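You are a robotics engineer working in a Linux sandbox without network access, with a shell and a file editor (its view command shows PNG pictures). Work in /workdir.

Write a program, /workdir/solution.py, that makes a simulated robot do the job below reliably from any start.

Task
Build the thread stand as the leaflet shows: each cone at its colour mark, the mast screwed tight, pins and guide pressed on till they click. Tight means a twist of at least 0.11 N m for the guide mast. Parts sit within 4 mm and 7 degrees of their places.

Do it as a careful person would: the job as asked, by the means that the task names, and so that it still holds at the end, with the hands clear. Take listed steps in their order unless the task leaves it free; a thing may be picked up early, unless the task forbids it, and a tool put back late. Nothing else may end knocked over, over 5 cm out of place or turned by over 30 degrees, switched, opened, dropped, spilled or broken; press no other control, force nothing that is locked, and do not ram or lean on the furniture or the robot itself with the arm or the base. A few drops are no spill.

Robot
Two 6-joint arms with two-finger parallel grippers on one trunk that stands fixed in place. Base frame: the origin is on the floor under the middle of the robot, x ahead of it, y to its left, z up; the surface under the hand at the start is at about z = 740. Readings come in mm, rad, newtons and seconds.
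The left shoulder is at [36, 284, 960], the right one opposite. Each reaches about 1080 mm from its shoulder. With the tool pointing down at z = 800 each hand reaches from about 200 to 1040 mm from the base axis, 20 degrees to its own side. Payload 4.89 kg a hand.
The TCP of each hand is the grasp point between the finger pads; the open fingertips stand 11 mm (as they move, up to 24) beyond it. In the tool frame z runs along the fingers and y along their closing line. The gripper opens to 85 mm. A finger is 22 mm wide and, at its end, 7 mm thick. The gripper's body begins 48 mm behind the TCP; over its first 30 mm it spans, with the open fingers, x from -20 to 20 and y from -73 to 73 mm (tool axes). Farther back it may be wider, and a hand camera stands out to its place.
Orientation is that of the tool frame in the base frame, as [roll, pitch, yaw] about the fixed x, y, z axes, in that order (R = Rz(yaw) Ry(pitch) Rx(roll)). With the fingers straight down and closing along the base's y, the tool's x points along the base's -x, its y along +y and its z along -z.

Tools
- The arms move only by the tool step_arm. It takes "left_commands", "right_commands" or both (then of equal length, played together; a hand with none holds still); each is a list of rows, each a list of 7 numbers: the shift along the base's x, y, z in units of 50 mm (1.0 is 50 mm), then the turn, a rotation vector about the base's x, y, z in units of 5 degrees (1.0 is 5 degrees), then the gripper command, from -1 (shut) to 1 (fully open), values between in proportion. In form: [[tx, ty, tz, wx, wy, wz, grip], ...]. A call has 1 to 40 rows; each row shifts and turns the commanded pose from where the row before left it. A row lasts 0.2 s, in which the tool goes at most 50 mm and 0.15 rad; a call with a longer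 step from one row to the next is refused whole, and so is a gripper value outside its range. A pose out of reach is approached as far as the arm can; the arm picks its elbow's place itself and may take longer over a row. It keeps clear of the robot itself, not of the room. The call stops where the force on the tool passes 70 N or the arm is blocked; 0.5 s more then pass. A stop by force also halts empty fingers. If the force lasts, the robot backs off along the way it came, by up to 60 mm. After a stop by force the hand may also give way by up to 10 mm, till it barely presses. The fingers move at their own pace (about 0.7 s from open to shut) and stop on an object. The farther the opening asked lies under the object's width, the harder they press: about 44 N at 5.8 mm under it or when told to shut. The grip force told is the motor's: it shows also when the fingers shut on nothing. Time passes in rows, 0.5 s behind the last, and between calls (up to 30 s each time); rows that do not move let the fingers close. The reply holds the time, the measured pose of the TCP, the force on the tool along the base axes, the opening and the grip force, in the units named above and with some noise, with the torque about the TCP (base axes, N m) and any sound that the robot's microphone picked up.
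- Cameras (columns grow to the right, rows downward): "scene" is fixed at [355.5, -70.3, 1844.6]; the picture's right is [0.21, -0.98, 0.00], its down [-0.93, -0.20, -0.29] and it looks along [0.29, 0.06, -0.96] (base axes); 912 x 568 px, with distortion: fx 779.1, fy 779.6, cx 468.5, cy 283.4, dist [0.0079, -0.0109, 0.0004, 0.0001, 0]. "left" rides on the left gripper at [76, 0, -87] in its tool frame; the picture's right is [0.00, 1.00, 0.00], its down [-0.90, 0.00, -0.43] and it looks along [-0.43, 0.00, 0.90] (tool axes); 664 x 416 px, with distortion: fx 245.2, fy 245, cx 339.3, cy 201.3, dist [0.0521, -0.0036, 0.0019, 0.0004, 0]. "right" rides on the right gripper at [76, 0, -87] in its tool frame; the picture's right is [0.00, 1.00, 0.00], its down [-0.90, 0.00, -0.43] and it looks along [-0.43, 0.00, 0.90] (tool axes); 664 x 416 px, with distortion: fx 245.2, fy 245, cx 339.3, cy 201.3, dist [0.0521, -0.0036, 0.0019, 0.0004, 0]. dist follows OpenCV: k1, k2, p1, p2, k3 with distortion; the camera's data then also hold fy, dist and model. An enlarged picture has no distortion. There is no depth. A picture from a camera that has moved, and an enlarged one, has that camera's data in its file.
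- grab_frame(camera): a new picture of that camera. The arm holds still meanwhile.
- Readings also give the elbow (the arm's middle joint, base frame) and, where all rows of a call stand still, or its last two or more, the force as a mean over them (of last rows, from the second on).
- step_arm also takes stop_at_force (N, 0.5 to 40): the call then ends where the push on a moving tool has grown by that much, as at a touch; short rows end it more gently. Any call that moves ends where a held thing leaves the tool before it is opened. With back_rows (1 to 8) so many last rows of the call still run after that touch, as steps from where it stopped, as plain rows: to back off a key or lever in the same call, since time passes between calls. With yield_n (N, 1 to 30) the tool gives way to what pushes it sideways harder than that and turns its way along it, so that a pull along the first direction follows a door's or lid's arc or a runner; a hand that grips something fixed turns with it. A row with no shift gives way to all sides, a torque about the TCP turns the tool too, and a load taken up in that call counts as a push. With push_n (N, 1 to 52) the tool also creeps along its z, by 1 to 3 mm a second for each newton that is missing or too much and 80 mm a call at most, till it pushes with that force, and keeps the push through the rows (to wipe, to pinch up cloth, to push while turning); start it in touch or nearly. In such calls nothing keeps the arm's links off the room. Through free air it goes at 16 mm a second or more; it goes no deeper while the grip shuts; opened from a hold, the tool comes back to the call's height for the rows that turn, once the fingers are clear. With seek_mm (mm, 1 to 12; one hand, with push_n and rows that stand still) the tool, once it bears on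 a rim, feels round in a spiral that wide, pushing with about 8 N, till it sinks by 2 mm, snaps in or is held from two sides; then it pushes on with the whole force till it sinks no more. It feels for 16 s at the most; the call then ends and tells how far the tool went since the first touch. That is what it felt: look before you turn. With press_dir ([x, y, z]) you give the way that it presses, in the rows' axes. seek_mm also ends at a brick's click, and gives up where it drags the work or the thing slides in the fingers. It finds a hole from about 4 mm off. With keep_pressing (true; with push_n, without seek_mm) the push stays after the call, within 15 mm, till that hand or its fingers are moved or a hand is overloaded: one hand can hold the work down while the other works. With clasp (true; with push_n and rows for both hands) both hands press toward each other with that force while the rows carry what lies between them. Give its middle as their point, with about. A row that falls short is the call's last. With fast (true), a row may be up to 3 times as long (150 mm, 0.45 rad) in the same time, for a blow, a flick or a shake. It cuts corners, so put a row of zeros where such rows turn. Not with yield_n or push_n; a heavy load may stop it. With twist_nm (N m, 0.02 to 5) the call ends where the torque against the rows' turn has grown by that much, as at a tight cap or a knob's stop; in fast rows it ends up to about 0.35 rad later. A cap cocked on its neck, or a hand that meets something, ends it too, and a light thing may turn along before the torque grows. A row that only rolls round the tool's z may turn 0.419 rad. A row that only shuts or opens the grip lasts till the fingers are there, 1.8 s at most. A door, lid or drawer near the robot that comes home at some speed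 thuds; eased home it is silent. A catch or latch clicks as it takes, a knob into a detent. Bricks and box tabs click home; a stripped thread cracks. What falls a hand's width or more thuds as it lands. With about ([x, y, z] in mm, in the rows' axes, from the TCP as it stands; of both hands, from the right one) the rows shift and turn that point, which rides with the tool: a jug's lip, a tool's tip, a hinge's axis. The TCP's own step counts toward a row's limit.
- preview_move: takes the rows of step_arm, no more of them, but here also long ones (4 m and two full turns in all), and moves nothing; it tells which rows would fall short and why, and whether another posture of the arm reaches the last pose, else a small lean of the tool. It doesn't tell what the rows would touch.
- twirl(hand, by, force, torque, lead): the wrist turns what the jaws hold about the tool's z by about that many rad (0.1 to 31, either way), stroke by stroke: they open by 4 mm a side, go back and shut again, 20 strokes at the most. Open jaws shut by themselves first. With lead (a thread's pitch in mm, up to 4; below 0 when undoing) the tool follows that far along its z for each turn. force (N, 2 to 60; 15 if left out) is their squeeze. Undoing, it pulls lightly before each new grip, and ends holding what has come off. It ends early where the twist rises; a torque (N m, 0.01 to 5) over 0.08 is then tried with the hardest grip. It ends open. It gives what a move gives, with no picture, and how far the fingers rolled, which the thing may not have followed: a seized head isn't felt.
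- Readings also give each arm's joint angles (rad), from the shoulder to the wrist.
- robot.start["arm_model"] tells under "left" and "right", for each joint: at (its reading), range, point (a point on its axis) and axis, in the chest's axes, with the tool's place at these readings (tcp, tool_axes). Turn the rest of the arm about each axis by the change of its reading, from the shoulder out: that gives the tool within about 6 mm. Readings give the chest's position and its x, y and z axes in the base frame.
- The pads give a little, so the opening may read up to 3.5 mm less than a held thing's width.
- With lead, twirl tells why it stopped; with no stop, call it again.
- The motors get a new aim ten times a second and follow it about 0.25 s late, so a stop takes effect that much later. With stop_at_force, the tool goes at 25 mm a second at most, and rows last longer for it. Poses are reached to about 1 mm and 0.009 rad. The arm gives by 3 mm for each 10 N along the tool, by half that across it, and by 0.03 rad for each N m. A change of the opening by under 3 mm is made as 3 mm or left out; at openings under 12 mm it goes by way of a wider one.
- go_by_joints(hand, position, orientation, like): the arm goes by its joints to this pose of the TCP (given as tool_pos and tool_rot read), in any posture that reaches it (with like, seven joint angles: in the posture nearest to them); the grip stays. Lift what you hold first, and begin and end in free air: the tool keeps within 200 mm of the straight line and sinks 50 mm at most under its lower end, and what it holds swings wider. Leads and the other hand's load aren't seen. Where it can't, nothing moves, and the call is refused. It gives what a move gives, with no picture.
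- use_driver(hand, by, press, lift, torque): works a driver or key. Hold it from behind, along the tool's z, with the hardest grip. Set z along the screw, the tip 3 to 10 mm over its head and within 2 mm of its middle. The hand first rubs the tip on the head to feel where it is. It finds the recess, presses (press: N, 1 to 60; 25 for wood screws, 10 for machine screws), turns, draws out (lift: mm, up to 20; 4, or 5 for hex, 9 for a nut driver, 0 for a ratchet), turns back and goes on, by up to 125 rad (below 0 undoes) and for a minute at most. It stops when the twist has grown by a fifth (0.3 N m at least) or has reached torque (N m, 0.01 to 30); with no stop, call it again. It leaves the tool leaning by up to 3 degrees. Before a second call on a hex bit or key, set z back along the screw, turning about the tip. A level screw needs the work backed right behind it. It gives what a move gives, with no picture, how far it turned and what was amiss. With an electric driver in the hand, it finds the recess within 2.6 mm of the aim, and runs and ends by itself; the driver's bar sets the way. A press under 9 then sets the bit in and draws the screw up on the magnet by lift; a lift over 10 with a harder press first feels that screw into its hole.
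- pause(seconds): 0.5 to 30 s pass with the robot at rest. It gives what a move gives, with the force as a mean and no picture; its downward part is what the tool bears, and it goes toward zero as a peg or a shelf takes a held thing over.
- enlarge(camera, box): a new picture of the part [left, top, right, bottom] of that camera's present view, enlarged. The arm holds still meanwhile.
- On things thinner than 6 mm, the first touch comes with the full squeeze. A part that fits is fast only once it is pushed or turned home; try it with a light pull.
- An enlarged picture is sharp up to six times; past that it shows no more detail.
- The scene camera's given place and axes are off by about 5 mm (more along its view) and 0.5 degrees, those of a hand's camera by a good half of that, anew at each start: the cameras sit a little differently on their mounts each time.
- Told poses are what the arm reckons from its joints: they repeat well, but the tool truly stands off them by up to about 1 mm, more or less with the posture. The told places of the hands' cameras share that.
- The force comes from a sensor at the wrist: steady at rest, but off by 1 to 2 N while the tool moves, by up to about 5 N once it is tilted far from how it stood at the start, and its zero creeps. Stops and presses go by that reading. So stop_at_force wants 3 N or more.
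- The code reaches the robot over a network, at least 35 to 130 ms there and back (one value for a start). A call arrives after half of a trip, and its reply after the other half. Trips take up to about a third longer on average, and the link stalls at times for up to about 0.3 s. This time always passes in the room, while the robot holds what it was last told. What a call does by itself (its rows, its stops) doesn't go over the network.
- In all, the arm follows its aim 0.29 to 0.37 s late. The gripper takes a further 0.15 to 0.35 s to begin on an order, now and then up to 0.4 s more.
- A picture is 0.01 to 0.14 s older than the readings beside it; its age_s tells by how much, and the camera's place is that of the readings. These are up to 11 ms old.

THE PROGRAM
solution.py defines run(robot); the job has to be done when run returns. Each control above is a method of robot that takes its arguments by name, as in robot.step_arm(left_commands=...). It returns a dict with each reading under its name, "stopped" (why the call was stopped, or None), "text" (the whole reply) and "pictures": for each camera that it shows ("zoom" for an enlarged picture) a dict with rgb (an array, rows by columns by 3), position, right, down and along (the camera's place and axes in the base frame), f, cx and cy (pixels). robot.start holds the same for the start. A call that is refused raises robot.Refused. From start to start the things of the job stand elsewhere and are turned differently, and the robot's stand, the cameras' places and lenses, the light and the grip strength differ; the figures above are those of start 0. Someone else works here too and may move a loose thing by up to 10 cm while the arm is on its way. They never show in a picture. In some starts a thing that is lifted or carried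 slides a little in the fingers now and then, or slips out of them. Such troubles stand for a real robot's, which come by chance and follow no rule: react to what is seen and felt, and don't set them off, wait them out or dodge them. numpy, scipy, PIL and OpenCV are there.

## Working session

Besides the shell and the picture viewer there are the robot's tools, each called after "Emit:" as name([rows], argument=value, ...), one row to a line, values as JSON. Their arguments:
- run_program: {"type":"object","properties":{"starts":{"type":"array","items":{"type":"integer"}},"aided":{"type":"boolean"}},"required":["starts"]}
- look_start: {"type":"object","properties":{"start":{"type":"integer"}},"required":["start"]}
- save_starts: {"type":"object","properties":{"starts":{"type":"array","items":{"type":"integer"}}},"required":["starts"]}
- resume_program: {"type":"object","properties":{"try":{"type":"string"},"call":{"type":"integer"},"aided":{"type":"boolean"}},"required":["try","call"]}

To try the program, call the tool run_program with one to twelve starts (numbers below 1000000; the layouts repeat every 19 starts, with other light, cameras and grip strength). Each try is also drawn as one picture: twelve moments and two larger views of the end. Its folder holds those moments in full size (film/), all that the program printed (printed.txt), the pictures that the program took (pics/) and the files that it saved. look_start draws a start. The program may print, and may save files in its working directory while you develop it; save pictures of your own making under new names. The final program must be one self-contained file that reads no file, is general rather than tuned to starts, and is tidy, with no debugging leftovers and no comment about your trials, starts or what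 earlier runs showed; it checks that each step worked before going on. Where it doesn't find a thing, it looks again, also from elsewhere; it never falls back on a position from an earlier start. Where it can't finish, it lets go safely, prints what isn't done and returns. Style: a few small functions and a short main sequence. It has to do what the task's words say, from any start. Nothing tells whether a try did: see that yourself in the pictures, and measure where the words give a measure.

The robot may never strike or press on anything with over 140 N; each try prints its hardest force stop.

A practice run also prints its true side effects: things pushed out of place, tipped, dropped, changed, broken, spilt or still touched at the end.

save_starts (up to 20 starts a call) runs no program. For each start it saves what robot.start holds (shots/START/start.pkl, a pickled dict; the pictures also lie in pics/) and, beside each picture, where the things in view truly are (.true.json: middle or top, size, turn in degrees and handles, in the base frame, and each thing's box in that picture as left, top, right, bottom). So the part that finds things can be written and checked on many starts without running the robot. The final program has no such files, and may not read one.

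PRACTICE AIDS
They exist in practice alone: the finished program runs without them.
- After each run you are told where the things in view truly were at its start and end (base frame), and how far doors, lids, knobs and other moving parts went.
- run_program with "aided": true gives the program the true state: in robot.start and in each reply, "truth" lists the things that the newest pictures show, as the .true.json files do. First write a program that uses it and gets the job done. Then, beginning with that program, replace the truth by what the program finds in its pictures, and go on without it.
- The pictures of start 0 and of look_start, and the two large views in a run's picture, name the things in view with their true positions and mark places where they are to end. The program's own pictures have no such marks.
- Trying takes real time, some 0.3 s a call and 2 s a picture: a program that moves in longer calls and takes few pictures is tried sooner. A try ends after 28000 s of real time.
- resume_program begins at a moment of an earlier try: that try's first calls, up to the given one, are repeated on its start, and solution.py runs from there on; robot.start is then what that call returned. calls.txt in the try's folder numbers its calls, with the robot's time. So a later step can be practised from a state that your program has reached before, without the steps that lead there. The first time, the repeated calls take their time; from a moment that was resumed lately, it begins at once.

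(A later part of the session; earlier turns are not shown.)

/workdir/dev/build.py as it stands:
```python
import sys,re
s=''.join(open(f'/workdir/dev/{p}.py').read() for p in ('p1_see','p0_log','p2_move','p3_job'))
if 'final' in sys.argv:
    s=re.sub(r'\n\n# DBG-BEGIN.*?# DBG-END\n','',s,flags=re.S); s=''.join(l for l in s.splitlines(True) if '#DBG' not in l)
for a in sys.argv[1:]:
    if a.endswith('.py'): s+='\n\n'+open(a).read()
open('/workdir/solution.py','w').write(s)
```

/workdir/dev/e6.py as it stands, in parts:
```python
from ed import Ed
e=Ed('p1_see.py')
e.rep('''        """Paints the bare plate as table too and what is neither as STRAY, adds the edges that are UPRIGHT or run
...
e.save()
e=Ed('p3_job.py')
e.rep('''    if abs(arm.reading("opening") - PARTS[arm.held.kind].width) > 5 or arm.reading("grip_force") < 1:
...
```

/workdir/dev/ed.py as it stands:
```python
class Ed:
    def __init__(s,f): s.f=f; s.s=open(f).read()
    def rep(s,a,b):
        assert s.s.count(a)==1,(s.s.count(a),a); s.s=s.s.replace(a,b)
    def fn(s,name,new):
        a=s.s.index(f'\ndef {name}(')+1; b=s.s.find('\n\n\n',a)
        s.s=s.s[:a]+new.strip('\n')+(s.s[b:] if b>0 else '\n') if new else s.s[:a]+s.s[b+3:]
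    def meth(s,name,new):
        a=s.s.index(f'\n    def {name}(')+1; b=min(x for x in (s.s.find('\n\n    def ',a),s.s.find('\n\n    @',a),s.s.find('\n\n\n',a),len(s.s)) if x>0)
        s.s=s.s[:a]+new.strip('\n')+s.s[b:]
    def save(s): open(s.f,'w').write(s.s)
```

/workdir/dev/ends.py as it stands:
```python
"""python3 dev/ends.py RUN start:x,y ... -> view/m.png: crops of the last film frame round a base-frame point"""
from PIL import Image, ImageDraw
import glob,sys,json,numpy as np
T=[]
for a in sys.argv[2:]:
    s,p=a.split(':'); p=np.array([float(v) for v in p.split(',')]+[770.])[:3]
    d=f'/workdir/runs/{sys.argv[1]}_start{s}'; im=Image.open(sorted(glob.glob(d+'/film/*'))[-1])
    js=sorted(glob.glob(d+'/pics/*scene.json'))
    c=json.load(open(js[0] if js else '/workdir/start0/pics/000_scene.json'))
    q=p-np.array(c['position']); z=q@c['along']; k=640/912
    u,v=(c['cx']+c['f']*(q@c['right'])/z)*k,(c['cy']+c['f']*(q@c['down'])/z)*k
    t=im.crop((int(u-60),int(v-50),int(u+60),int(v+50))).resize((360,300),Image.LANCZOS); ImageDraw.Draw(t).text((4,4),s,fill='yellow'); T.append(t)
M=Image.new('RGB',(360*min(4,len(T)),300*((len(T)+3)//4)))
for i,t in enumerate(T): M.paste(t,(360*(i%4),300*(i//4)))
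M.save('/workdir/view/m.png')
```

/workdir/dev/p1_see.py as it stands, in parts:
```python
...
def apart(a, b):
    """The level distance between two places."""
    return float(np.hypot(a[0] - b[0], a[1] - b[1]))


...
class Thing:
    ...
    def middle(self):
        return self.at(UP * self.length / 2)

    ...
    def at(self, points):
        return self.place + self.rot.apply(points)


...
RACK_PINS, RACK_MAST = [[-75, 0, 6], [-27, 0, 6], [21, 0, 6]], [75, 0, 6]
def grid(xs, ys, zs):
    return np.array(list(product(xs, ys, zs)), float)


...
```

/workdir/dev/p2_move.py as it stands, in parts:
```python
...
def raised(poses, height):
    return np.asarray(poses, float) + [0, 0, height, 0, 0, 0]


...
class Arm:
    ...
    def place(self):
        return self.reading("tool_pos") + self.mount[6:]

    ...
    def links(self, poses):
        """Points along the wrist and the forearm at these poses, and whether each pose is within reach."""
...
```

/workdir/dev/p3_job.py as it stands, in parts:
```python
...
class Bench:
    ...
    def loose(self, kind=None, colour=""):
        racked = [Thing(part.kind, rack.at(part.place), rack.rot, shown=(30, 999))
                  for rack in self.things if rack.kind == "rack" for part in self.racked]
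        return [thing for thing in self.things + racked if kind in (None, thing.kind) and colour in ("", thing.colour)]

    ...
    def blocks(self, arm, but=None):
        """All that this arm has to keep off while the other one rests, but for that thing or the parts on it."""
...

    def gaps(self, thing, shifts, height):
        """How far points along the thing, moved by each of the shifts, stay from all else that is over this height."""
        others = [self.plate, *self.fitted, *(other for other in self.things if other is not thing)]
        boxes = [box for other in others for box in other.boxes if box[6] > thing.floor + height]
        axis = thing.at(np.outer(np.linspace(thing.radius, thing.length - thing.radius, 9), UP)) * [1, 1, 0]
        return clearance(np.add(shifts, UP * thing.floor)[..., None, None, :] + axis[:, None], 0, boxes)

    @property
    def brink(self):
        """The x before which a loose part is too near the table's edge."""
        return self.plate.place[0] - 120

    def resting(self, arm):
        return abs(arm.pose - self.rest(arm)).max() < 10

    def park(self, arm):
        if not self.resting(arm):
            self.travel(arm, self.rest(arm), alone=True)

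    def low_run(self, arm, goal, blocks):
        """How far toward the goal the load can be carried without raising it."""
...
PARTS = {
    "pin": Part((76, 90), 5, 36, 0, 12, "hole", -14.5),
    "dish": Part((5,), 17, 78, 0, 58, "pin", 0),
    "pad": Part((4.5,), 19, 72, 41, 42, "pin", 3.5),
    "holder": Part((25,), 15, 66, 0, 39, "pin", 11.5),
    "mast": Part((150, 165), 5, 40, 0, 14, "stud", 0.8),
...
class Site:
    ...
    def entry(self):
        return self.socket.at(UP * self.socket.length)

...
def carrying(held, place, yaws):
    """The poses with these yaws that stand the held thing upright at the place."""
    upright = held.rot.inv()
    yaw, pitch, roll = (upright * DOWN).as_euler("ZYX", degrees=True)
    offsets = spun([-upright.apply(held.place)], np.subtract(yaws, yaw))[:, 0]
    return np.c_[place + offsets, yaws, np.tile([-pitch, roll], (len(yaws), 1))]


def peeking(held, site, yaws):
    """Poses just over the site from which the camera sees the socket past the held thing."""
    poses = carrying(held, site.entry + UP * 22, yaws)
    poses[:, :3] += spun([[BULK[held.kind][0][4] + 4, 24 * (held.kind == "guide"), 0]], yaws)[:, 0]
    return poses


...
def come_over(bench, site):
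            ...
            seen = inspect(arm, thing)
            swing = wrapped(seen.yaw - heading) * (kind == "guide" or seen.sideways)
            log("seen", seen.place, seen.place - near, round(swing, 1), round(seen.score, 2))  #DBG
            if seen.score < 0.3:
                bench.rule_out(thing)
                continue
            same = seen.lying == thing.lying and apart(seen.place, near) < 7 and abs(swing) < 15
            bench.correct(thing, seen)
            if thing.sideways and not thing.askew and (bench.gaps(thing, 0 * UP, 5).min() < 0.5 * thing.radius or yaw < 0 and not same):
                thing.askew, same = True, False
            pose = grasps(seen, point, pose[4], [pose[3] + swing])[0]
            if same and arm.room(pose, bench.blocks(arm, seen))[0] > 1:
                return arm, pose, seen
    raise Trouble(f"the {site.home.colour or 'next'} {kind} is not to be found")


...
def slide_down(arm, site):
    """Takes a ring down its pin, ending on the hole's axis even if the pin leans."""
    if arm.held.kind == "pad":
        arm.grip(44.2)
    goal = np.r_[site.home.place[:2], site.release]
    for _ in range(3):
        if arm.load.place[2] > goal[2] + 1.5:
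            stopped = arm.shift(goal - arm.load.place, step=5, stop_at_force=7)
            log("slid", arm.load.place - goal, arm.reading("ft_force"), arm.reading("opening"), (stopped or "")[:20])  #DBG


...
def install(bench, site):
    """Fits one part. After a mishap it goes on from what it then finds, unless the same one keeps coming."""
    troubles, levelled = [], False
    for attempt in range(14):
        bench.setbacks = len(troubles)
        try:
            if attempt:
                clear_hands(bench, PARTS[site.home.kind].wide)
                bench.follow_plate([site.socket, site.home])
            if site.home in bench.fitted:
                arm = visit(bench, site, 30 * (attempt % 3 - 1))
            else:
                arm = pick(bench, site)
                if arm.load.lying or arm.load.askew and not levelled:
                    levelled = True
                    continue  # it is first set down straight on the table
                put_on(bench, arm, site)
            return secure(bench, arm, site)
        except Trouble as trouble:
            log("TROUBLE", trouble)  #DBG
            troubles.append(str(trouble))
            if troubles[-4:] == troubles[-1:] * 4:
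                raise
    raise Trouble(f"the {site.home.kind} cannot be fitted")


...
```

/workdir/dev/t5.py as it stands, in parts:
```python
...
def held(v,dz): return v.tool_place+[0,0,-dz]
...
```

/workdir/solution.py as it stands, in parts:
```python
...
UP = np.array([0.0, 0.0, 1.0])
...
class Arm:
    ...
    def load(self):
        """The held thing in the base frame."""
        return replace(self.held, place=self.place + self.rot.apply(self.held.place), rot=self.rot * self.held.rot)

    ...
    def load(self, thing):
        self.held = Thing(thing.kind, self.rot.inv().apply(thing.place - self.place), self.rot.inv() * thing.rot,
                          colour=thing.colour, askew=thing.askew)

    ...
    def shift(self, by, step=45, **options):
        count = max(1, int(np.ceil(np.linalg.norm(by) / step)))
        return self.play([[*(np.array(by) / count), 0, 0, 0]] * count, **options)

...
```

```bash
cd /workdir/dev; python3 - <<'E'
from ed import Ed
e=Ed('p3_job.py')
e.rep('''    @property
    def brink(self):''','''    @property
    def time(self):
        return max(arm.reply["time_s"] for arm in self.arms)

    @property
    def brink(self):''')
e.rep('''    """Fits one part. After a mishap it goes on from what it then finds, unless the same one keeps coming."""
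    troubles, levelled = [], False
''','''    """Fits one part. After a mishap it goes on from what it then finds, for ten minutes or till one keeps coming."""
    troubles, levelled, end = [], False, bench.time + 600
''')
e.rep("if troubles[-4:] == troubles[-1:] * 4:","if troubles[-4:] == troubles[-1:] * 4 or bench.time > end:")
e.rep('''            if thing.sideways and not thing.askew and (bench.gaps(thing, 0 * UP, 5).min() < 0.5 * thing.radius or yaw < 0 and not same):
                thing.askew, same = True, False
''','''            if thing.sideways and not thing.askew:  # it is propped up if it overlaps something or never looks the same
                thing.askew = bench.gaps(thing, 0 * UP, 5).min() < 0.5 * thing.radius or yaw < 0 and not same
                same = same and not thing.askew
''')
e.save()
E
python3 build.py final; awk 'length>120 {print FILENAME":"FNR": "length}' ../solution.py | wc -l; awk 'length>124 {print FNR": "$0}' ../solution.py; grep -n "#" ../solution.py | grep -v "^[0-9]*:# ---" | cut -c1-170
```

```text
27
90:             return [[*self.middle[:2], self.yaw, (self.length - self.radius) / 2, 0, self.radius, self.bottom + 2 * self.radius]]
97:         points = [around(grid([x - length, x + length], np.linspace(y - width, y + width, 5), [0, height / 2, height]), radius, 8)
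586:               (grid([0], [-half - 16, half + 16], [tip - 50]), 16), (grid([0], [-half - 10, -20, 20, half + 10], [-68]), 21),
657:         rise = np.angle(stretch) + np.arccos(np.clip((425 ** 2 + abs(stretch) ** 2 - 392 ** 2) / (850 * abs(stretch)), -1, 1))
738:         self.racked = [Thing("pin", np.array(place, float)) for place in RACK_PINS] + [Thing("mast", np.array(RACK_MAST, float))]
763:         self.racked = [part for part in self.racked if all(apart(rack.at(part.place), thing.place) > 20 or thing.lying for rack in racks)]
767:         return np.array([400, arm.sign * max(350, 420 + arm.sign * self.plate.place[1] if self.plate else 0), 1100, 0, 0, 0])
771:         loose = [thing for thing in self.loose() if not but or thing.kind != but.kind or apart(thing.middle, but.middle) > 20]
827:                 ways.append((risk + np.linalg.norm(np.diff(poses[:, :3], axis=0), axis=1).sum(), gaps[1:].min(initial=30), ends))
1041:     room = arm.room(carrying(held, np.r_[site.entry[:2], site.release], yaws), bench.blocks(arm, site.socket), PARTS[held.kind].wide)
1042:     merits = np.where(arm.links(raised(peeking(held, site, yaws), 8))[1] & (room > 2), np.minimum(room, 20), -100) - 0.03 * abs(yaws)
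1157:         not thing.astray, thing not in bench.things, thing in bench.things and apart(thing.place, near) - 300 * thing.score))
1364:     arm = min(bench.arms, key=lambda arm: apart(arm.base, mast.place) + 500 * (not arm.links(poses[arm][None])[1][0]) + 100 * (arm.place[0] < 450))
52:    shown: tuple = (-1, 999)  # the heights between which its outline is looked for
53:    askew: bool = False  # propped up on something
167:# Each kind is a list of tests (points, colours they should show). The first list is laid out with x pointing
168:# away from the camera, the second is tried at each of the yaws.
207:# How a part lies when it has fallen over: the lean of its axis, the height of its middle,
208:# and where along it the jaws may take it, the best first.
212:# Edges: level circles (x, y, z, radius, side), where side 1 shows only toward the camera and -1 only away from it,
213:# and the flanks of round shafts (low z, its radius, high z, its radius).
237:# The room that a thing takes: boxes with rounded corners (x, y, half length, half width, corner radius, height).
247:    # The plate's place on the table also tells where the walls are, and the strip of stores along the back one.
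954:    heights: tuple  # where above its underside the jaws may take it, the best first
955:    depth: float  # how far beyond the TCP that point lies
956:    wide: float  # the opening that goes round it
957:    shut: float  # the opening asked for to hold it
958:    width: float  # the opening read while it is held
959:    socket: str  # what it goes into or onto
960:    seat: float  # how high above the plate its underside ends
982:    fast: bool = False  # clicked home or screwed tight
1055:        leans = (45, 35) if thing.kind == "holder" else (45, 35, 55)  # the hand's, once the thing is stood up
1191:            if thing.sideways and not thing.askew:  # it is propped up if it overlaps something or never looks the same
1204:        bench.rule_out(thing)  # should it not come up, the search goes on elsewhere first
1514:                    continue  # it is first set down straight on the table
```

```bash
cd /workdir/dev; python3 build.py; python3 mock.py 0 3 12 > /tmp/before.txt; python3 - <<'E'
from ed import Ed
e=Ed('p1_see.py')
e.rep('''            return [[*self.middle[:2], self.yaw, (self.length - self.radius) / 2, 0, self.radius, self.bottom + 2 * self.radius]]
''','''            radius = self.radius
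            return [[*self.middle[:2], self.yaw, (self.length - radius) / 2, 0, radius, self.bottom + 2 * radius]]
''')
e.rep('''np.linspace(y - width, y + width, 5), [0, height / 2, height]), radius, 8)
                  for x,''','''np.linspace(y - width, y + width, 5), [0, height / 2, height]),
                         radius, 8) for x,''')
e.save()
e=Ed('p2_move.py')
e.rep('''[tip - 50]), 16), (grid([0], [-half - 10, -20, 20, half + 10], [-68]), 21),
              (grid([0], [-22, 22], [-92]), 23), (grid([0], [0], [-132, -180]), 41), (grid([81], [0], [-99]), 22),
''','''[tip - 50]), 16),
              (grid([0], [-half - 10, -20, 20, half + 10], [-68]), 21), (grid([0], [-22, 22], [-92]), 23),
              (grid([0], [0], [-132, -180]), 41), (grid([81], [0], [-99]), 22),
''')
e.rep('''        rise = np.angle(stretch) + np.arccos(np.clip((425 ** 2 + abs(stretch) ** 2 - 392 ** 2) / (850 * abs(stretch)), -1, 1))
''','''        cosine = (425 ** 2 + abs(stretch) ** 2 - 392 ** 2) / (850 * abs(stretch))
        rise = np.angle(stretch) + np.arccos(np.clip(cosine, -1, 1))
''')
e.save()
e=Ed('p3_job.py')
e.rep('''for place in RACK_PINS] + [Thing("mast", np.array(RACK_MAST, float))]
''','''for place in RACK_PINS]
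        self.racked.append(Thing("mast", np.array(RACK_MAST, float)))
''')
e.rep('''for part in self.racked if all(apart(rack.at(part.place), thing.place) > 20 or thing.lying for rack in racks)]''',
'''for part in self.racked
                       if thing.lying or all(apart(rack.at(part.place), thing.place) > 20 for rack in racks)]''')
e.rep('''        return np.array([400, arm.sign * max(350, 420 + arm.sign * self.plate.place[1] if self.plate else 0), 1100, 0, 0, 0])
''','''        aside = max(350, 420 + arm.sign * self.plate.place[1] if self.plate else 0)
        return np.array([400, arm.sign * aside, 1100, 0, 0, 0])
''')
e.rep('''for thing in self.loose() if not but or thing.kind''','''for thing in self.loose()
                 if not but or thing.kind''')
e.rep('''                ways.append((risk + np.linalg.norm(np.diff(poses[:, :3], axis=0), axis=1).sum(), gaps[1:].min(initial=30), ends))
''','''                length = np.linalg.norm(np.diff(poses[:, :3], axis=0), axis=1).sum()
                ways.append((risk + length, gaps[1:].min(initial=30), ends))
''')
e.rep('''    room = arm.room(carrying(held, np.r_[site.entry[:2], site.release], yaws), bench.blocks(arm, site.socket), PARTS[held.kind].wide)
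    merits = np.where(arm.links(raised(peeking(held, site, yaws), 8))[1] & (room > 2), np.minimum(room, 20), -100) - 0.03 * abs(yaws)
''','''    lowest = carrying(held, np.r_[site.entry[:2], site.release], yaws)
    room = arm.room(lowest, bench.blocks(arm, site.socket), PARTS[held.kind].wide)
    reached = arm.links(raised(peeking(held, site, yaws), 8))[1]
    merits = np.where(reached & (room > 2), np.minimum(room, 20), -100) - 0.03 * abs(yaws)
''')
e.rep('''        not thing.astray, thing not in bench.things, thing in bench.things and''','''        not thing.astray, thing not in bench.things,
        thing in bench.things and''')
e.rep('''    arm = min(bench.arms, key=lambda arm: apart(arm.base, mast.place) + 500 * (not arm.links(poses[arm][None])[1][0]) + 100 * (arm.place[0] < 450))
''','''    arm = min(bench.arms, key=lambda arm: (
        apart(arm.base, mast.place) + 500 * (not arm.links(poses[arm][None])[1][0]) + 100 * (arm.place[0] < 450)))
''')
e.save()
E
python3 build.py; python3 mock.py 0 3 12 > /tmp/after.txt; diff <(sed 's/cpu [0-9]*//' /tmp/before.txt) <(sed 's/cpu [0-9]*//' /tmp/after.txt) && echo same; python3 t22.py 24 pin,mast,holder,cone | head -3 | cut -c1-300; python3 build.py final; cd ..; python3 -m py_compile solution.py && grep -c "" solution.py; grep -n "log(\|log_\|DBG\|_L\b\|drop_hook\|truth\|open(" solution.py | grep -v "np.log"; cp solution.py /tmp/final_032.py; for i in 1 2 3; do cp dev/p${i}_*.py /tmp/p${i}_032.py; done; tail -32 solution.py
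```

```text
same
Counter({('holder', 'ok', 3): 5, ('pin', 'ok', 3): 4, ('cone', 'ok', 2): 4, ('mast', 'ok', 3): 3, ('mast', 'ok', 2): 3, ('pin', 'ok', 2): 2, ('cone', 'ok', 3): 2, ('holder', 'ok', 2): 1})
1570
        with suppress(Trouble):
            if arm.held:
                set_down(bench, arm)
        if arm.held:
            put_down(bench, arm, min(arm.load.place[2] - TABLE_Z + 5, 78))
        with suppress(Trouble):
            bench.park(arm)


STEPS = [*product(["pin", "dish", "pad", "holder"], range(3)), ("mast", 1), *product(["cone"], range(3)), ("guide", 1)]


def prepare(bench):
    bench.find_plate()
    for yaw in (0, 35, -35):
        if bench.missing():
            bench.survey(yaw)
    bench.mapped = True
    for arm in bench.arms[::-1]:
        bench.calibrate(arm)


def run(robot):
    bench, steps = Bench(robot), list(STEPS)
    try:
        prepare(bench)
        while steps:
            install(bench, site_of(bench, *steps[0]))
            steps.pop(0)
    except (Trouble, robot.Refused) as trouble:
        print(f"Stopped: {trouble}. Not done: " + ", ".join(kind for kind, _ in steps))
    retire(bench)
```

```bash
cd /workdir; python3 - <<'E'
import ast,builtins
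src=open('solution.py').read(); t=ast.parse(src)
loads={n.id for n in ast.walk(t) if isinstance(n,ast.Name) and isinstance(n.ctx,ast.Load)}|{n.attr for n in ast.walk(t) if isinstance(n,ast.Attribute)}
defs=set(dir(builtins))
for n in ast.walk(t):
    if isinstance(n,(ast.FunctionDef,ast.ClassDef)):
        defs.add(n.name)
        if n.name not in loads and not n.name.startswith('__'): print('unused def',n.name)
    if isinstance(n,ast.Name) and isinstance(n.ctx,ast.Store): defs.add(n.id)
    if isinstance(n,ast.arg): defs.add(n.arg)
    if isinstance(n,ast.alias): defs.add(n.asname or n.name)
    if isinstance(n,ast.ExceptHandler) and n.name: defs.add(n.name)
    if isinstance(n,ast.FunctionDef):
        L={m.id for m in ast.walk(n) if isinstance(m,ast.Name) and isinstance(m.ctx,ast.Load)}
        S={m.id for m in ast.walk(n) if isinstance(m,ast.Name) and isinstance(m.ctx,ast.Store)}|{a.arg for a in n.args.args}
        if S-L-{'_','self'}: print(n.name,S-L-{'_','self'})
print('undefined',{n.id for n in ast.walk(t) if isinstance(n,ast.Name) and isinstance(n.ctx,ast.Load)}-defs)
print('unused globals',[m.id for n in t.body if isinstance(n,ast.Assign) for m in ast.walk(n) if isinstance(m,ast.Name) and isinstance(m.ctx,ast.Store) and m.id not in loads])
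E
```

```text
slide_down {'stopped'}
unused def run
undefined set()
unused globals []
```

```bash
cd /workdir/dev; python3 - <<'E'
from ed import Ed
e=Ed('p3_job.py')
e.rep("stopped = arm.shift(goal - arm.load.place, step=5, stop_at_force=7)","arm.shift(goal - arm.load.place, step=5, stop_at_force=7)")
e.rep('(stopped or "")[:20])  #DBG','(arm.reply["stopped"] or "")[:20])  #DBG')
e.save()
E
python3 build.py final; cd ..; python3 -m py_compile solution.py && diff /tmp/final_032.py solution.py; cp solution.py /tmp/final_032.py; cp dev/p3_job.py /tmp/p3_032.py
```

```text
1351c1351
<             stopped = arm.shift(goal - arm.load.place, step=5, stop_at_force=7)
---
>             arm.shift(goal - arm.load.place, step=5, stop_at_force=7)
```

Emit:
run_program(starts=[400,401,402,403,404,405,406,407,408,409])

```text
start 400: the program ran to its end; ended at 746 s after 397 calls; force stops 0; side effects: none; picture: runs/032_start400/film.png
truly, at the start (base frame, mm): spool dish middle [705.0, 187.0, 745.0], turned 102.0 degrees; felt pad middle [575.0, 86.0, 744.0], turned 24.0 degrees; cone holder middle [617.0, -61.0, 760.0], turned -12.0 degrees; yellow thread cone middle [901.0, -340.0, 795.0], turned 127.0 degrees; spool dish middle [934.0, 27.0, 745.0], turned 8.0 degrees; felt pad middle [612.0, 269.0, 744.0], turned 126.0 degrees; cone holder middle [916.0, -69.0, 760.0], turned 64.0 degrees; red thread cone middle [993.0, -486.0, 795.0], turned -176.0 degrees; spool dish middle [753.0, 442.0, 745.0], turned 62.0 degrees; felt pad middle [616.0, 378.0, 744.0], turned -9.0 degrees; cone holder middle [774.0, -383.0, 760.0], turned 176.0 degrees; blue thread cone middle [645.0, -228.0, 795.0], turned -103.0 degrees; spool pin middle [804.0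, 310.0, 798.0], turned -59.0 degrees; spool pin middle [829.0, 268.0, 798.0], turned -59.0 degrees; spool pin middle [853.0, 227.0, 798.0], turned -59.0 degrees; guide mast middle [881.0, 181.0, 841.0], turned -59.0 degrees
truly, at the end (base frame, mm): spool dish middle [755.0, -35.0, 766.0], turned 90.0 degrees; felt pad middle [755.0, 60.0, 769.0], turned 0.0 degrees; cone holder middle [754.0, 60.0, 793.0], turned -43.0 degrees; yellow thread cone middle [755.0, 60.0, 828.0], turned 127.0 degrees; spool dish middle [754.0, 59.0, 766.0], turned 41.0 degrees; felt pad middle [756.0, -35.0, 769.0], turned 124.0 degrees; cone holder middle [755.0, -36.0, 793.0], turned 49.0 degrees; red thread cone middle [756.0, -35.0, 828.0], turned -131.0 degrees; spool dish middle [755.0, -131.0, 766.0], turned 108.0 degrees; felt pad middle [755.0, -130.0, 769.0], turned 33.0 degrees; cone holder middle [754.0, -131.0, 793.0], turned 175.0 degrees; blue thread cone middle [755.0, -129.0, 828.0], turned -163.0 degrees; spool pin middle [755.0, 60.0, 800.0], turned -14.0 degrees; spool pin middle [755.0, -35.0, 799.0], turned -29.0 degrees; spool pin middle [755.0, -130.0, 800.0], turned 1.0 degrees; guide mast middle [827.0, -35.0, 856.0], turned -55.0 degrees

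start 401: the program ran to its end; ended at 750 s after 425 calls; force stops 0; side effects: none; picture: runs/032_start401/film.png
truly, at the start (base frame, mm): spool dish middle [542.0, -207.0, 745.0], turned 1.0 degrees; felt pad middle [584.0, 354.0, 744.0], turned 131.0 degrees; cone holder middle [499.0, -93.0, 760.0], turned -135.0 degrees; yellow thread cone middle [914.0, -478.0, 795.0], turned -121.0 degrees; spool dish middle [577.0, 145.0, 745.0], turned 96.0 degrees; felt pad middle [673.0, 128.0, 744.0], turned 124.0 degrees; cone holder middle [794.0, -616.0, 760.0], turned -108.0 degrees; red thread cone middle [664.0, -615.0, 795.0], turned -73.0 degrees; spool dish middle [512.0, 252.0, 745.0], turned 40.0 degrees; felt pad middle [523.0, -2.0, 744.0], turned -44.0 degrees; cone holder middle [769.0, -399.0, 760.0], turned -180.0 degrees; blue thread cone middle [663.0, -380.0, 795.0], turned 28.0 degrees; spool pin middle [815.0, 249.0, 798.0], turned -105.0 degrees; spool pin middle [803.0, 202.0, 798.0], turned -105.0 degrees; spool pin middle [791.0, 156.0, 798.0], turned -105.0 degrees; guide mast middle [778.0, 103.0, 841.0], turned -105.0 degrees
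truly, at the end (base frame, mm): spool dish middle [656.0, -40.0, 766.0], turned -15.0 degrees; felt pad middle [656.0, -230.0, 769.0], turned 148.0 degrees; cone holder middle [655.0, -41.0, 793.0], turned -135.0 degrees; yellow thread cone middle [654.0, -39.0, 828.0], turned -121.0 degrees; spool dish middle [655.0, -135.0, 766.0], turned 92.0 degrees; felt pad middle [655.0, -135.0, 769.0], turned 128.0 degrees; red thread cone middle [656.0, -135.0, 828.0], turned -118.0 degrees; spool dish middle [656.0, -231.0, 766.0], turned 84.0 degrees; felt pad middle [655.0, -40.0, 769.0], turned -65.0 degrees; cone holder middle [655.0, -135.0, 793.0], turned 164.0 degrees; blue thread cone middle [656.0, -230.0, 828.0], turned 13.0 degrees; spool pin middle [655.0, -40.0, 800.0], turned -14.0 degrees; spool pin middle [655.0, -135.0, 799.0], turned -150.0 degrees; spool pin middle [655.0, -230.0, 800.0], turned 8.0 degrees; guide mast middle [727.0, -135.0, 856.0], turned -105.0 degrees; thread guide middle [693.0, -135.0, 946.0], turned -89.0 degrees

start 402: the program ran to its end; ended at 715 s after 382 calls; force stops 0; side effects: none; picture: runs/032_start402/film.png
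truly, at the start (base frame, mm): spool dish middle [804.0, 70.0, 745.0], turned -84.0 degrees; felt pad middle [503.0, 28.0, 744.0], turned 100.0 degrees; cone holder middle [652.0, -434.0, 760.0], turned -105.0 degrees; yellow thread cone middle [829.0, -159.0, 795.0], turned -104.0 degrees; spool dish middle [749.0, 543.0, 745.0], turned -80.0 degrees; felt pad middle [585.0, 436.0, 744.0], turned -177.0 degrees; cone holder middle [829.0, -65.0, 760.0], turned -125.0 degrees; red thread cone middle [832.0, -245.0, 795.0], turned -15.0 degrees; spool dish middle [506.0, 262.0, 745.0], turned 113.0 degrees; felt pad middle [648.0, 302.0, 744.0], turned -93.0 degrees; cone holder middle [786.0, -394.0, 760.0], turned 176.0 degrees; blue thread cone middle [733.0, -169.0, 795.0], turned 179.0 degrees; spool pin middle [736.0, 406.0, 798.0], turned -91.0 degrees; spool pin middle [736.0, 358.0, 798.0], turned -91.0 degrees; spool pin middle [735.0, 310.0, 798.0], turned -91.0 degrees; guide mast middle [734.0, 256.0, 841.0], turned -91.0 degrees
truly, at the end (base frame, mm): spool dish middle [656.0, 160.0, 766.0], turned -97.0 degrees; felt pad middle [656.0, 160.0, 769.0], turned 112.0 degrees; cone holder middle [654.0, -30.0, 793.0], turned -24.0 degrees; yellow thread cone middle [656.0, 159.0, 828.0], turned -149.0 degrees; spool dish middle [655.0, -31.0, 766.0], turned -81.0 degrees; felt pad middle [655.0, -30.0, 769.0], turned -166.0 degrees; cone holder middle [657.0, 159.0, 793.0], turned -79.0 degrees; red thread cone middle [655.0, 65.0, 828.0], turned 30.0 degrees; spool dish middle [655.0, 64.0, 766.0], turned 98.0 degrees; felt pad middle [655.0, 65.0, 769.0], turned -97.0 degrees; cone holder middle [654.0, 65.0, 793.0], turned -140.0 degrees;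 blue thread cone middle [653.0, -29.0, 828.0], turned 120.0 degrees; spool pin middle [656.0, 159.0, 800.0], turned -15.0 degrees; spool pin middle [655.0, 65.0, 800.0], turned -151.0 degrees; spool pin middle [654.0, -30.0, 800.0], turned -1.0 degrees; guide mast middle [727.0, 64.0, 856.0], turned -91.0 degrees

start 403: the program ran to its end; ended at 691 s after 386 calls; force stops 0; side effects: none; picture: runs/032_start403/film.png
truly, at the start (base frame, mm): spool dish middle [719.0, 384.0, 745.0], turned -94.0 degrees; felt pad middle [879.0, 51.0, 744.0], turned 83.0 degrees; cone holder middle [604.0, -108.0, 760.0], turned 148.0 degrees; yellow thread cone middle [750.0, -405.0, 795.0], turned 174.0 degrees; spool dish middle [652.0, 251.0, 745.0], turned -83.0 degrees; felt pad middle [607.0, 409.0, 744.0], turned 158.0 degrees; cone holder middle [531.0, -195.0, 760.0], turned 36.0 degrees; red thread cone middle [787.0, -496.0, 795.0], turned 134.0 degrees; spool dish middle [557.0, 55.0, 745.0], turned -85.0 degrees; felt pad middle [588.0, 164.0, 744.0], turned 128.0 degrees; cone holder middle [947.0, -519.0, 760.0], turned -95.0 degrees; blue thread cone middle [842.0, -376.0, 795.0], turned 173.0 degrees; spool pin middle [796.0, 249.0, 798.0], turned -90.0 degrees; spool pin middle [796.0, 201.0, 798.0], turned -90.0 degrees; spool pin middle [796.0, 153.0, 798.0], turned -90.0 degrees; guide mast middle [796.0, 99.0, 841.0], turned -90.0 degrees
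truly, at the end (base frame, mm): spool dish middle [705.0, -181.0, 766.0], turned -60.0 degrees; felt pad middle [706.0, 10.0, 769.0], turned 69.0 degrees; cone holder middle [705.0, 9.0, 793.0], turned 149.0 degrees; yellow thread cone middle [706.0, 10.0, 828.0], turned 174.0 degrees; spool dish middle [705.0, -86.0, 766.0], turned -105.0 degrees; felt pad middle [704.0, -180.0, 769.0], turned 166.0 degrees; cone holder middle [704.0, -85.0, 793.0], turned 35.0 degrees; red thread cone middle [703.0, -83.0, 828.0], turned 89.0 degrees; spool dish middle [705.0, 10.0, 766.0], turned -100.0 degrees; felt pad middle [705.0, -85.0, 769.0], turned 110.0 degrees; blue thread cone middle [702.0, -179.0, 828.0], turned 159.0 degrees; spool pin middle [705.0, 10.0, 800.0], turned -31.0 degrees; spool pin middle [705.0, -85.0, 800.0], turned -30.0 degrees; spool pin middle [705.0, -179.0, 800.0], turned 0.0 degrees; guide mast middle [777.0, -85.0, 856.0], turned -90.0 degrees; thread guide middle [743.0, -84.0, 946.0], turned -91.0 degrees

start 404: the program ran to its end; ended at 738 s after 403 calls; force stops 0; side effects: none; picture: runs/032_start404/film.png
truly, at the start (base frame, mm): spool dish middle [476.0, -100.0, 745.0], turned -35.0 degrees; felt pad middle [431.0, 37.0, 744.0], turned 164.0 degrees; cone holder middle [758.0, -219.0, 760.0], turned -32.0 degrees; yellow thread cone middle [696.0, -299.0, 795.0], turned -5.0 degrees; spool dish middle [454.0, 321.0, 745.0], turned 147.0 degrees; felt pad middle [458.0, 154.0, 744.0], turned 0.0 degrees; cone holder middle [698.0, -381.0, 760.0], turned 134.0 degrees; red thread cone middle [750.0, -501.0, 795.0], turned 30.0 degrees; spool dish middle [657.0, 498.0, 745.0], turned -13.0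 degrees; felt pad middle [548.0, 543.0, 744.0], turned -20.0 degrees; cone holder middle [882.0, -375.0, 760.0], turned -33.0 degrees; blue thread cone middle [871.0, -246.0, 795.0], turned 19.0 degrees; spool pin middle [750.0, 351.0, 798.0], turned -100.0 degrees; spool pin middle [742.0, 304.0, 798.0], turned -100.0 degrees; spool pin middle [734.0, 256.0, 798.0], turned -100.0 degrees; guide mast middle [725.0, 203.0, 841.0], turned -100.0 degrees
truly, at the end (base frame, mm): spool dish middle [605.0, 110.0, 766.0], turned -50.0 degrees; felt pad middle [606.0, 110.0, 769.0], turned 178.0 degrees; yellow thread cone middle [604.0, 111.0, 828.0], turned -5.0 degrees; spool dish middle [605.0, 15.0, 766.0], turned 130.0 degrees; felt pad middle [606.0, 15.0, 769.0], turned 0.0 degrees; cone holder middle [605.0, 16.0, 793.0], turned 68.0 degrees; red thread cone middle [604.0, 15.0, 828.0], turned 106.0 degrees; spool dish middle [605.0, -81.0, 766.0], turned -28.0 degrees; felt pad middle [606.0, -80.0, 769.0], turned -23.0 degrees; cone holder middle [605.0, -80.0, 793.0], turned -31.0 degrees; blue thread cone middle [605.0, -80.0, 828.0], turned -11.0 degrees; spool pin middle [605.0, 110.0, 800.0], turned -25.0 degrees; spool pin middle [605.0, 15.0, 800.0], turned -25.0 degrees; spool pin middle [605.0, -80.0, 799.0], turned -39.0 degrees; guide mast middle [677.0, 15.0, 856.0], turned -114.0 degrees; thread guide middle [643.0, 16.0, 946.0], turned -91.0 degrees

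start 405: the program ran to its end; ended at 736 s after 386 calls; force stops 0; side effects: none; picture: runs/032_start405/film.png
truly, at the start (base frame, mm): spool dish middle [526.0, 19.0, 745.0], turned 141.0 degrees; felt pad middle [585.0, 418.0, 744.0], turned 96.0 degrees; cone holder middle [627.0, -223.0, 760.0], turned 38.0 degrees; yellow thread cone middle [940.0, -302.0, 795.0], turned -92.0 degrees; spool dish middle [622.0, 242.0, 745.0], turned 98.0 degrees; felt pad middle [458.0, 362.0, 744.0], turned 99.0 degrees; cone holder middle [819.0, -107.0, 760.0], turned 81.0 degrees; red thread cone middle [805.0, -424.0, 795.0], turned 176.0 degrees; spool dish middle [526.0, 509.0, 745.0], turned -106.0 degrees; felt pad middle [798.0, 502.0, 744.0], turned -78.0 degrees; cone holder middle [807.0, -250.0, 760.0], turned 156.0 degrees; blue thread cone middle [713.0, -222.0, 795.0], turned 88.0 degrees; spool pin middle [770.0, 371.0, 798.0], turned -102.0 degrees; spool pin middle [760.0, 324.0, 798.0], turned -102.0 degrees; spool pin middle [750.0, 277.0, 798.0], turned -102.0 degrees; guide mast middle [739.0, 225.0, 841.0], turned -102.0 degrees
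truly, at the end (base frame, mm): spool dish middle [656.0, 110.0, 766.0], turned 124.0 degrees; felt pad middle [655.0, 110.0, 769.0], turned 118.0 degrees; cone holder middle [655.0, 16.0, 793.0], turned 38.0 degrees; yellow thread cone middle [656.0, 109.0, 828.0], turned -92.0 degrees; spool dish middle [656.0, 16.0, 766.0], turned 95.0 degrees; felt pad middle [656.0, 16.0, 769.0], turned 97.0 degrees; cone holder middle [656.0, 110.0, 793.0], turned 80.0 degrees; red thread cone middle [654.0, 15.0, 828.0], turned -139.0 degrees; spool dish middle [656.0, -80.0, 766.0], turned -122.0 degrees; felt pad middle [656.0, -80.0, 769.0], turned -78.0 degrees; cone holder middle [655.0, -80.0, 793.0], turned 142.0 degrees; blue thread cone middle [654.0, -80.0, 828.0], turned 27.0 degrees; spool pin middle [656.0, 110.0, 800.0], turned -28.0 degrees; spool pin middle [655.0, 15.0, 800.0], turned -28.0 degrees; guide mast middle [727.0, 15.0, 856.0], turned -102.0 degrees; thread guide middle [694.0, 15.0, 946.0], turned -90.0 degrees

start 406: the program ran to its end; ended at 745 s after 415 calls; force stops 0; side effects: none; picture: runs/032_start406/film.png
truly, at the start (base frame, mm): spool dish middle [640.0, 225.0, 745.0], turned 35.0 degrees; felt pad middle [758.0, 377.0, 744.0], turned 73.0 degrees; cone holder middle [495.0, -208.0, 760.0], turned 28.0 degrees; yellow thread cone middle [826.0, -348.0, 795.0], turned 2.0 degrees; spool dish middle [620.0, 133.0, 745.0], turned 73.0 degrees; felt pad middle [487.0, -29.0, 744.0], turned 96.0 degrees; cone holder middle [644.0, -402.0, 760.0], turned -26.0 degrees; red thread cone middle [903.0, -462.0, 795.0], turned -20.0 degrees; spool dish middle [505.0, 366.0, 745.0], turned 114.0 degrees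; felt pad middle [481.0, 84.0, 744.0], turned 69.0 degrees; cone holder middle [663.0, -274.0, 760.0], turned 109.0 degrees; blue thread cone middle [734.0, -369.0, 795.0], turned 7.0 degrees; spool pin middle [797.0, 294.0, 798.0], turned -81.0 degrees; spool pin middle [804.0, 247.0, 798.0], turned -81.0 degrees; spool pin middle [811.0, 199.0, 798.0], turned -81.0 degrees; guide mast middle [820.0, 146.0, 841.0], turned -81.0 degrees
truly, at the end (base frame, mm): spool dish middle [655.0, -85.0, 766.0], turned 32.0 degrees; felt pad middle [655.0, -180.0, 769.0], turned 109.0 degrees; cone holder middle [654.0, -84.0, 793.0], turned 22.0 degrees; yellow thread cone middle [655.0, 10.0, 828.0], turned 6.0 degrees; spool dish middle [656.0, 10.0, 766.0], turned 43.0 degrees; felt pad middle [655.0, 10.0, 769.0], turned 89.0 degrees; red thread cone middle [655.0, -85.0, 828.0], turned 29.0 degrees; spool dish middle [655.0, -180.0, 766.0], turned 150.0 degrees; felt pad middle [655.0, -85.0, 769.0], turned 63.0 degrees; cone holder middle [655.0, 10.0, 793.0], turned 49.0 degrees; blue thread cone middle [654.0, -180.0, 828.0], turned -53.0 degrees; spool pin middle [655.0, -85.0, 800.0], turned -21.0 degrees; guide mast middle [727.0, -85.0, 856.0], turned -77.0 degrees; thread guide middle [693.0, -85.0, 946.0], turned -91.0 degrees

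start 407: the program ran to its end; ended at 421 s after 290 calls; force stops 0; side effects: none; picture: runs/032_start407/film.png
truly, at the start (base frame, mm): spool dish middle [730.0, 297.0, 745.0], turned -46.0 degrees; felt pad middle [631.0, 286.0, 744.0], turned -82.0 degrees; cone holder middle [842.0, -134.0, 760.0], turned -7.0 degrees; yellow thread cone middle [788.0, -424.0, 795.0], turned 93.0 degrees; spool dish middle [865.0, -57.0, 745.0], turned 164.0 degrees; felt pad middle [638.0, 419.0, 744.0], turned 133.0 degrees; cone holder middle [714.0, -330.0, 760.0], turned -77.0 degrees; red thread cone middle [878.0, -476.0, 795.0], turned 91.0 degrees; spool dish middle [854.0, 396.0, 745.0], turned -59.0 degrees; felt pad middle [668.0, 107.0, 744.0], turned 86.0 degrees; cone holder middle [882.0, -209.0, 760.0], turned 98.0 degrees; blue thread cone middle [856.0, -292.0, 795.0], turned -102.0 degrees; spool pin middle [827.0, 256.0, 798.0], turned -88.0 degrees; spool pin middle [829.0, 208.0, 798.0], turned -88.0 degrees; spool pin middle [831.0, 160.0, 798.0], turned -88.0 degrees; guide mast middle [833.0, 106.0, 841.0], turned -88.0 degrees
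truly, at the end (base frame, mm): spool dish middle [705.0, -86.0, 766.0], turned -60.0 degrees; felt pad middle [706.0, -85.0, 769.0], turned -136.0 degrees; cone holder middle [842.0, -134.0, 760.0], turned -7.0 degrees; yellow thread cone middle [788.0, -424.0, 795.0], turned 93.0 degrees; spool dish middle [705.0, 10.0, 766.0], turned 121.0 degrees; felt pad middle [636.0, 422.0, 744.0], turned 118.0 degrees; cone holder middle [714.0, -330.0, 760.0], turned -77.0 degrees; red thread cone middle [878.0, -476.0, 795.0], turned 91.0 degrees; spool dish middle [705.0, -180.0, 766.0], turned -29.0 degrees; felt pad middle [705.0, 10.0, 769.0], turned 29.0 degrees; cone holder middle [882.0, -209.0, 760.0], turned 98.0 degrees; blue thread cone middle [856.0, -292.0, 795.0], turned -102.0 degrees; spool pin middle [706.0, 10.0, 800.0], turned -29.0 degrees; spool pin middle [705.0, -85.0, 799.0], turned -29.0 degrees; spool pin middle [706.0, -180.0, 799.0], turned 2.0 degrees; guide mast middle [833.0, 106.0, 841.0], turned -88.0 degrees
Stopped: the pad is not in the jaws. Not done: pad, holder, holder, holder, mast, cone, cone, cone, guide

start 408: the program ran to its end; ended at 747 s after 401 calls; force stops 0; side effects: none; picture: runs/032_start408/film.png
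truly, at the start (base frame, mm): spool dish middle [868.0, -30.0, 745.0], turned 167.0 degrees; felt pad middle [623.0, 63.0, 744.0], turned 22.0 degrees; cone holder middle [742.0, -344.0, 760.0], turned -55.0 degrees; yellow thread cone middle [858.0, -391.0, 795.0], turned -117.0 degrees; spool dish middle [758.0, 309.0, 745.0], turned -93.0 degrees; felt pad middle [574.0, -49.0, 744.0], turned 121.0 degrees; cone holder middle [570.0, -168.0, 760.0], turned -6.0 degrees; red thread cone middle [941.0, -519.0, 795.0], turned 67.0 degrees; spool dish middle [601.0, 161.0, 745.0], turned -178.0 degrees; felt pad middle [642.0, 366.0, 744.0], turned 70.0 degrees; cone holder middle [821.0, -473.0, 760.0], turned -104.0 degrees; blue thread cone middle [855.0, -272.0, 795.0], turned 83.0 degrees; spool pin middle [823.0, 235.0, 798.0], turned -91.0 degrees; spool pin middle [822.0, 187.0, 798.0], turned -91.0 degrees; spool pin middle [821.0, 139.0, 798.0], turned -91.0 degrees; guide mast middle [820.0, 85.0, 841.0], turned -91.0 degrees
truly, at the end (base frame, mm): spool dish middle [705.0, -41.0, 766.0], turned 158.0 degrees; felt pad middle [706.0, -135.0, 769.0], turned 23.0 degrees; cone holder middle [704.0, -135.0, 793.0], turned -60.0 degrees; yellow thread cone middle [706.0, -39.0, 828.0], turned -117.0 degrees; spool dish middle [706.0, -230.0, 766.0], turned -94.0 degrees; felt pad middle [704.0, -40.0, 769.0], turned 104.0 degrees; cone holder middle [705.0, -40.0, 793.0], turned -7.0 degrees; red thread cone middle [705.0, -135.0, 828.0], turned 26.0 degrees; spool dish middle [706.0, -135.0, 766.0], turned 177.0 degrees; felt pad middle [706.0, -229.0, 769.0], turned 69.0 degrees; blue thread cone middle [704.0, -229.0, 828.0], turned 68.0 degrees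; spool pin middle [705.0, -40.0, 800.0], turned -15.0 degrees; spool pin middle [705.0, -135.0, 800.0], turned -31.0 degrees; spool pin middle [705.0, -229.0, 800.0], turned -1.0 degrees; guide mast middle [777.0, -135.0, 856.0], turned -121.0 degrees; thread guide middle [743.0, -134.0, 946.0], turned -91.0 degrees

start 409: the program ran to its end; ended at 715 s after 388 calls; force stops 0; side effects: none; picture: runs/032_start409/film.png
truly, at the start (base frame, mm): spool dish middle [563.0, -21.0, 745.0], turned 40.0 degrees; felt pad middle [573.0, 81.0, 744.0], turned 171.0 degrees; cone holder middle [586.0, -482.0, 760.0], turned -99.0 degrees; yellow thread cone middle [785.0, -349.0, 795.0], turned -94.0 degrees; spool dish middle [558.0, 418.0, 745.0], turned -136.0 degrees; felt pad middle [751.0, 469.0, 744.0], turned -102.0 degrees; cone holder middle [765.0, -452.0, 760.0], turned -24.0 degrees; red thread cone middle [853.0, -447.0, 795.0], turned -80.0 degrees; spool dish middle [743.0, 289.0, 745.0], turned 98.0 degrees; felt pad middle [510.0, 209.0, 744.0], turned 118.0 degrees; cone holder middle [830.0, -262.0, 760.0], turned 71.0 degrees; blue thread cone middle [735.0, -212.0, 795.0], turned -89.0 degrees; spool pin middle [867.0, 408.0, 798.0], turned -97.0 degrees; spool pin middle [861.0, 360.0, 798.0], turned -97.0 degrees; spool pin middle [856.0, 313.0, 798.0], turned -97.0 degrees; guide mast middle [850.0, 259.0, 841.0], turned -97.0 degrees
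truly, at the end (base frame, mm): spool dish middle [706.0, 109.0, 766.0], turned 28.0 degrees; felt pad middle [706.0, 109.0, 769.0], turned -171.0 degrees; yellow thread cone middle [704.0, 110.0, 828.0], turned -95.0 degrees; spool dish middle [705.0, -81.0, 766.0], turned -148.0 degrees; felt pad middle [705.0, -81.0, 769.0], turned -108.0 degrees; cone holder middle [705.0, 14.0, 793.0], turned 21.0 degrees; red thread cone middle [705.0, 14.0, 828.0], turned 10.0 degrees; spool dish middle [705.0, 14.0, 766.0], turned 92.0 degrees; felt pad middle [706.0, 15.0, 769.0], turned 101.0 degrees; cone holder middle [705.0, 110.0, 793.0], turned 67.0 degrees; blue thread cone middle [704.0, -81.0, 828.0], turned -119.0 degrees; spool pin middle [705.0, 110.0, 800.0], turned -12.0 degrees; spool pin middle [705.0, 15.0, 800.0], turned -20.0 degrees; guide mast middle [777.0, 15.0, 856.0], turned -98.0 degrees; thread guide middle [743.0, 15.0, 946.0], turned -90.0 degrees
```

```bash
cd /workdir; python3 dev/ends.py 032 400:775,-35,850 401:675,-135,850 402:675,65,850 403:725,-85,850 404:625,15,850 405:675,15,850 406:675,-85,850 408:725,-135,850 409:725,15,850; tail -75 runs/032_start407/calls.txt | cut -c1-200 | head -75 | awk '{printf "%s | ", $0} END {print ""}' | cut -c1-2500; ls runs/032_start407/pics | tail -60 | grep png | tr '\n' ' '
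```

```text
216 314.3 s enlarge | 217 316.8 s step_arm | 218 316.8 s grab_frame | 219 317.0 s enlarge | 220 320.6 s step_arm | 221 320.7 s enlarge | 222 323.3 s step_arm | 223 324.6 s step_arm | 224 325.4 s step_arm | 225 329.6 s step_arm | 226 329.7 s enlarge | 227 329.9 s enlarge | 228 331.5 s step_arm | 229 332.3 s step_arm | 230 335.2 s step_arm | 231 337.0 s step_arm | 232 340.1 s step_arm | 233 341.9 s step_arm | 234 343.4 s step_arm | 235 343.4 s enlarge | 236 343.6 s grab_frame | 237 347.8 s step_arm | 238 347.9 s grab_frame | 239 348.0 s enlarge | 240 351.7 s step_arm | 241 351.7 s enlarge | 242 354.9 s step_arm | 243 357.1 s step_arm | 244 357.9 s step_arm | 245 359.6 s step_arm | 246 361.5 s step_arm | 247 364.8 s step_arm | 248 364.9 s grab_frame | 249 365.0 s enlarge | 250 365.2 s enlarge | 251 365.4 s enlarge | 252 368.6 s step_arm | 253 368.6 s grab_frame | 254 368.8 s enlarge | 255 372.5 s step_arm | 256 372.5 s enlarge | 257 375.5 s step_arm | 258 376.6 s step_arm | 259 377.5 s step_arm | 260 379.3 s step_arm | 261 381.2 s step_arm | 262 384.2 s step_arm | 263 384.3 s grab_frame | 264 384.4 s enlarge | 265 384.6 s enlarge | 266 384.8 s enlarge | 267 388.0 s step_arm | 268 388.1 s grab_frame | 269 388.2 s enlarge | 270 391.9 s step_arm | 271 392.0 s enlarge | 272 394.4 s step_arm | 273 395.9 s step_arm | 274 396.7 s step_arm | 275 398.4 s step_arm | 276 400.2 s step_arm | 277 404.1 s step_arm | 278 404.2 s grab_frame | 279 404.4 s enlarge | 280 404.5 s enlarge | 281 404.7 s enlarge | 282 408.8 s step_arm | 283 408.9 s grab_frame | 284 409.0 s enlarge | 285 413.5 s step_arm | 286 413.6 s enlarge | 287 416.1 s step_arm | 288 417.5 s step_arm | 289 418.3 s step_arm | 290 420.9 s step_arm | 
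252_zoom.png 255_zoom.png 260_zoom.png 261_zoom.png 270_zoom.png 271_left.png 273_left.png 274_zoom.png 276_zoom.png 284_left.png 285_zoom.png 286_zoom.png 287_zoom.png 289_left.png 290_zoom.png 292_zoom.png 300_left.png 301_zoom.png 302_zoom.png 303_zoom.png 305_left.png 306_zoom.png 308_zoom.png 316_left.png 317_zoom.png 318_zoom.png 319_zoom.png 321_left.png 322_zoom.png 324_zoom.png 
```

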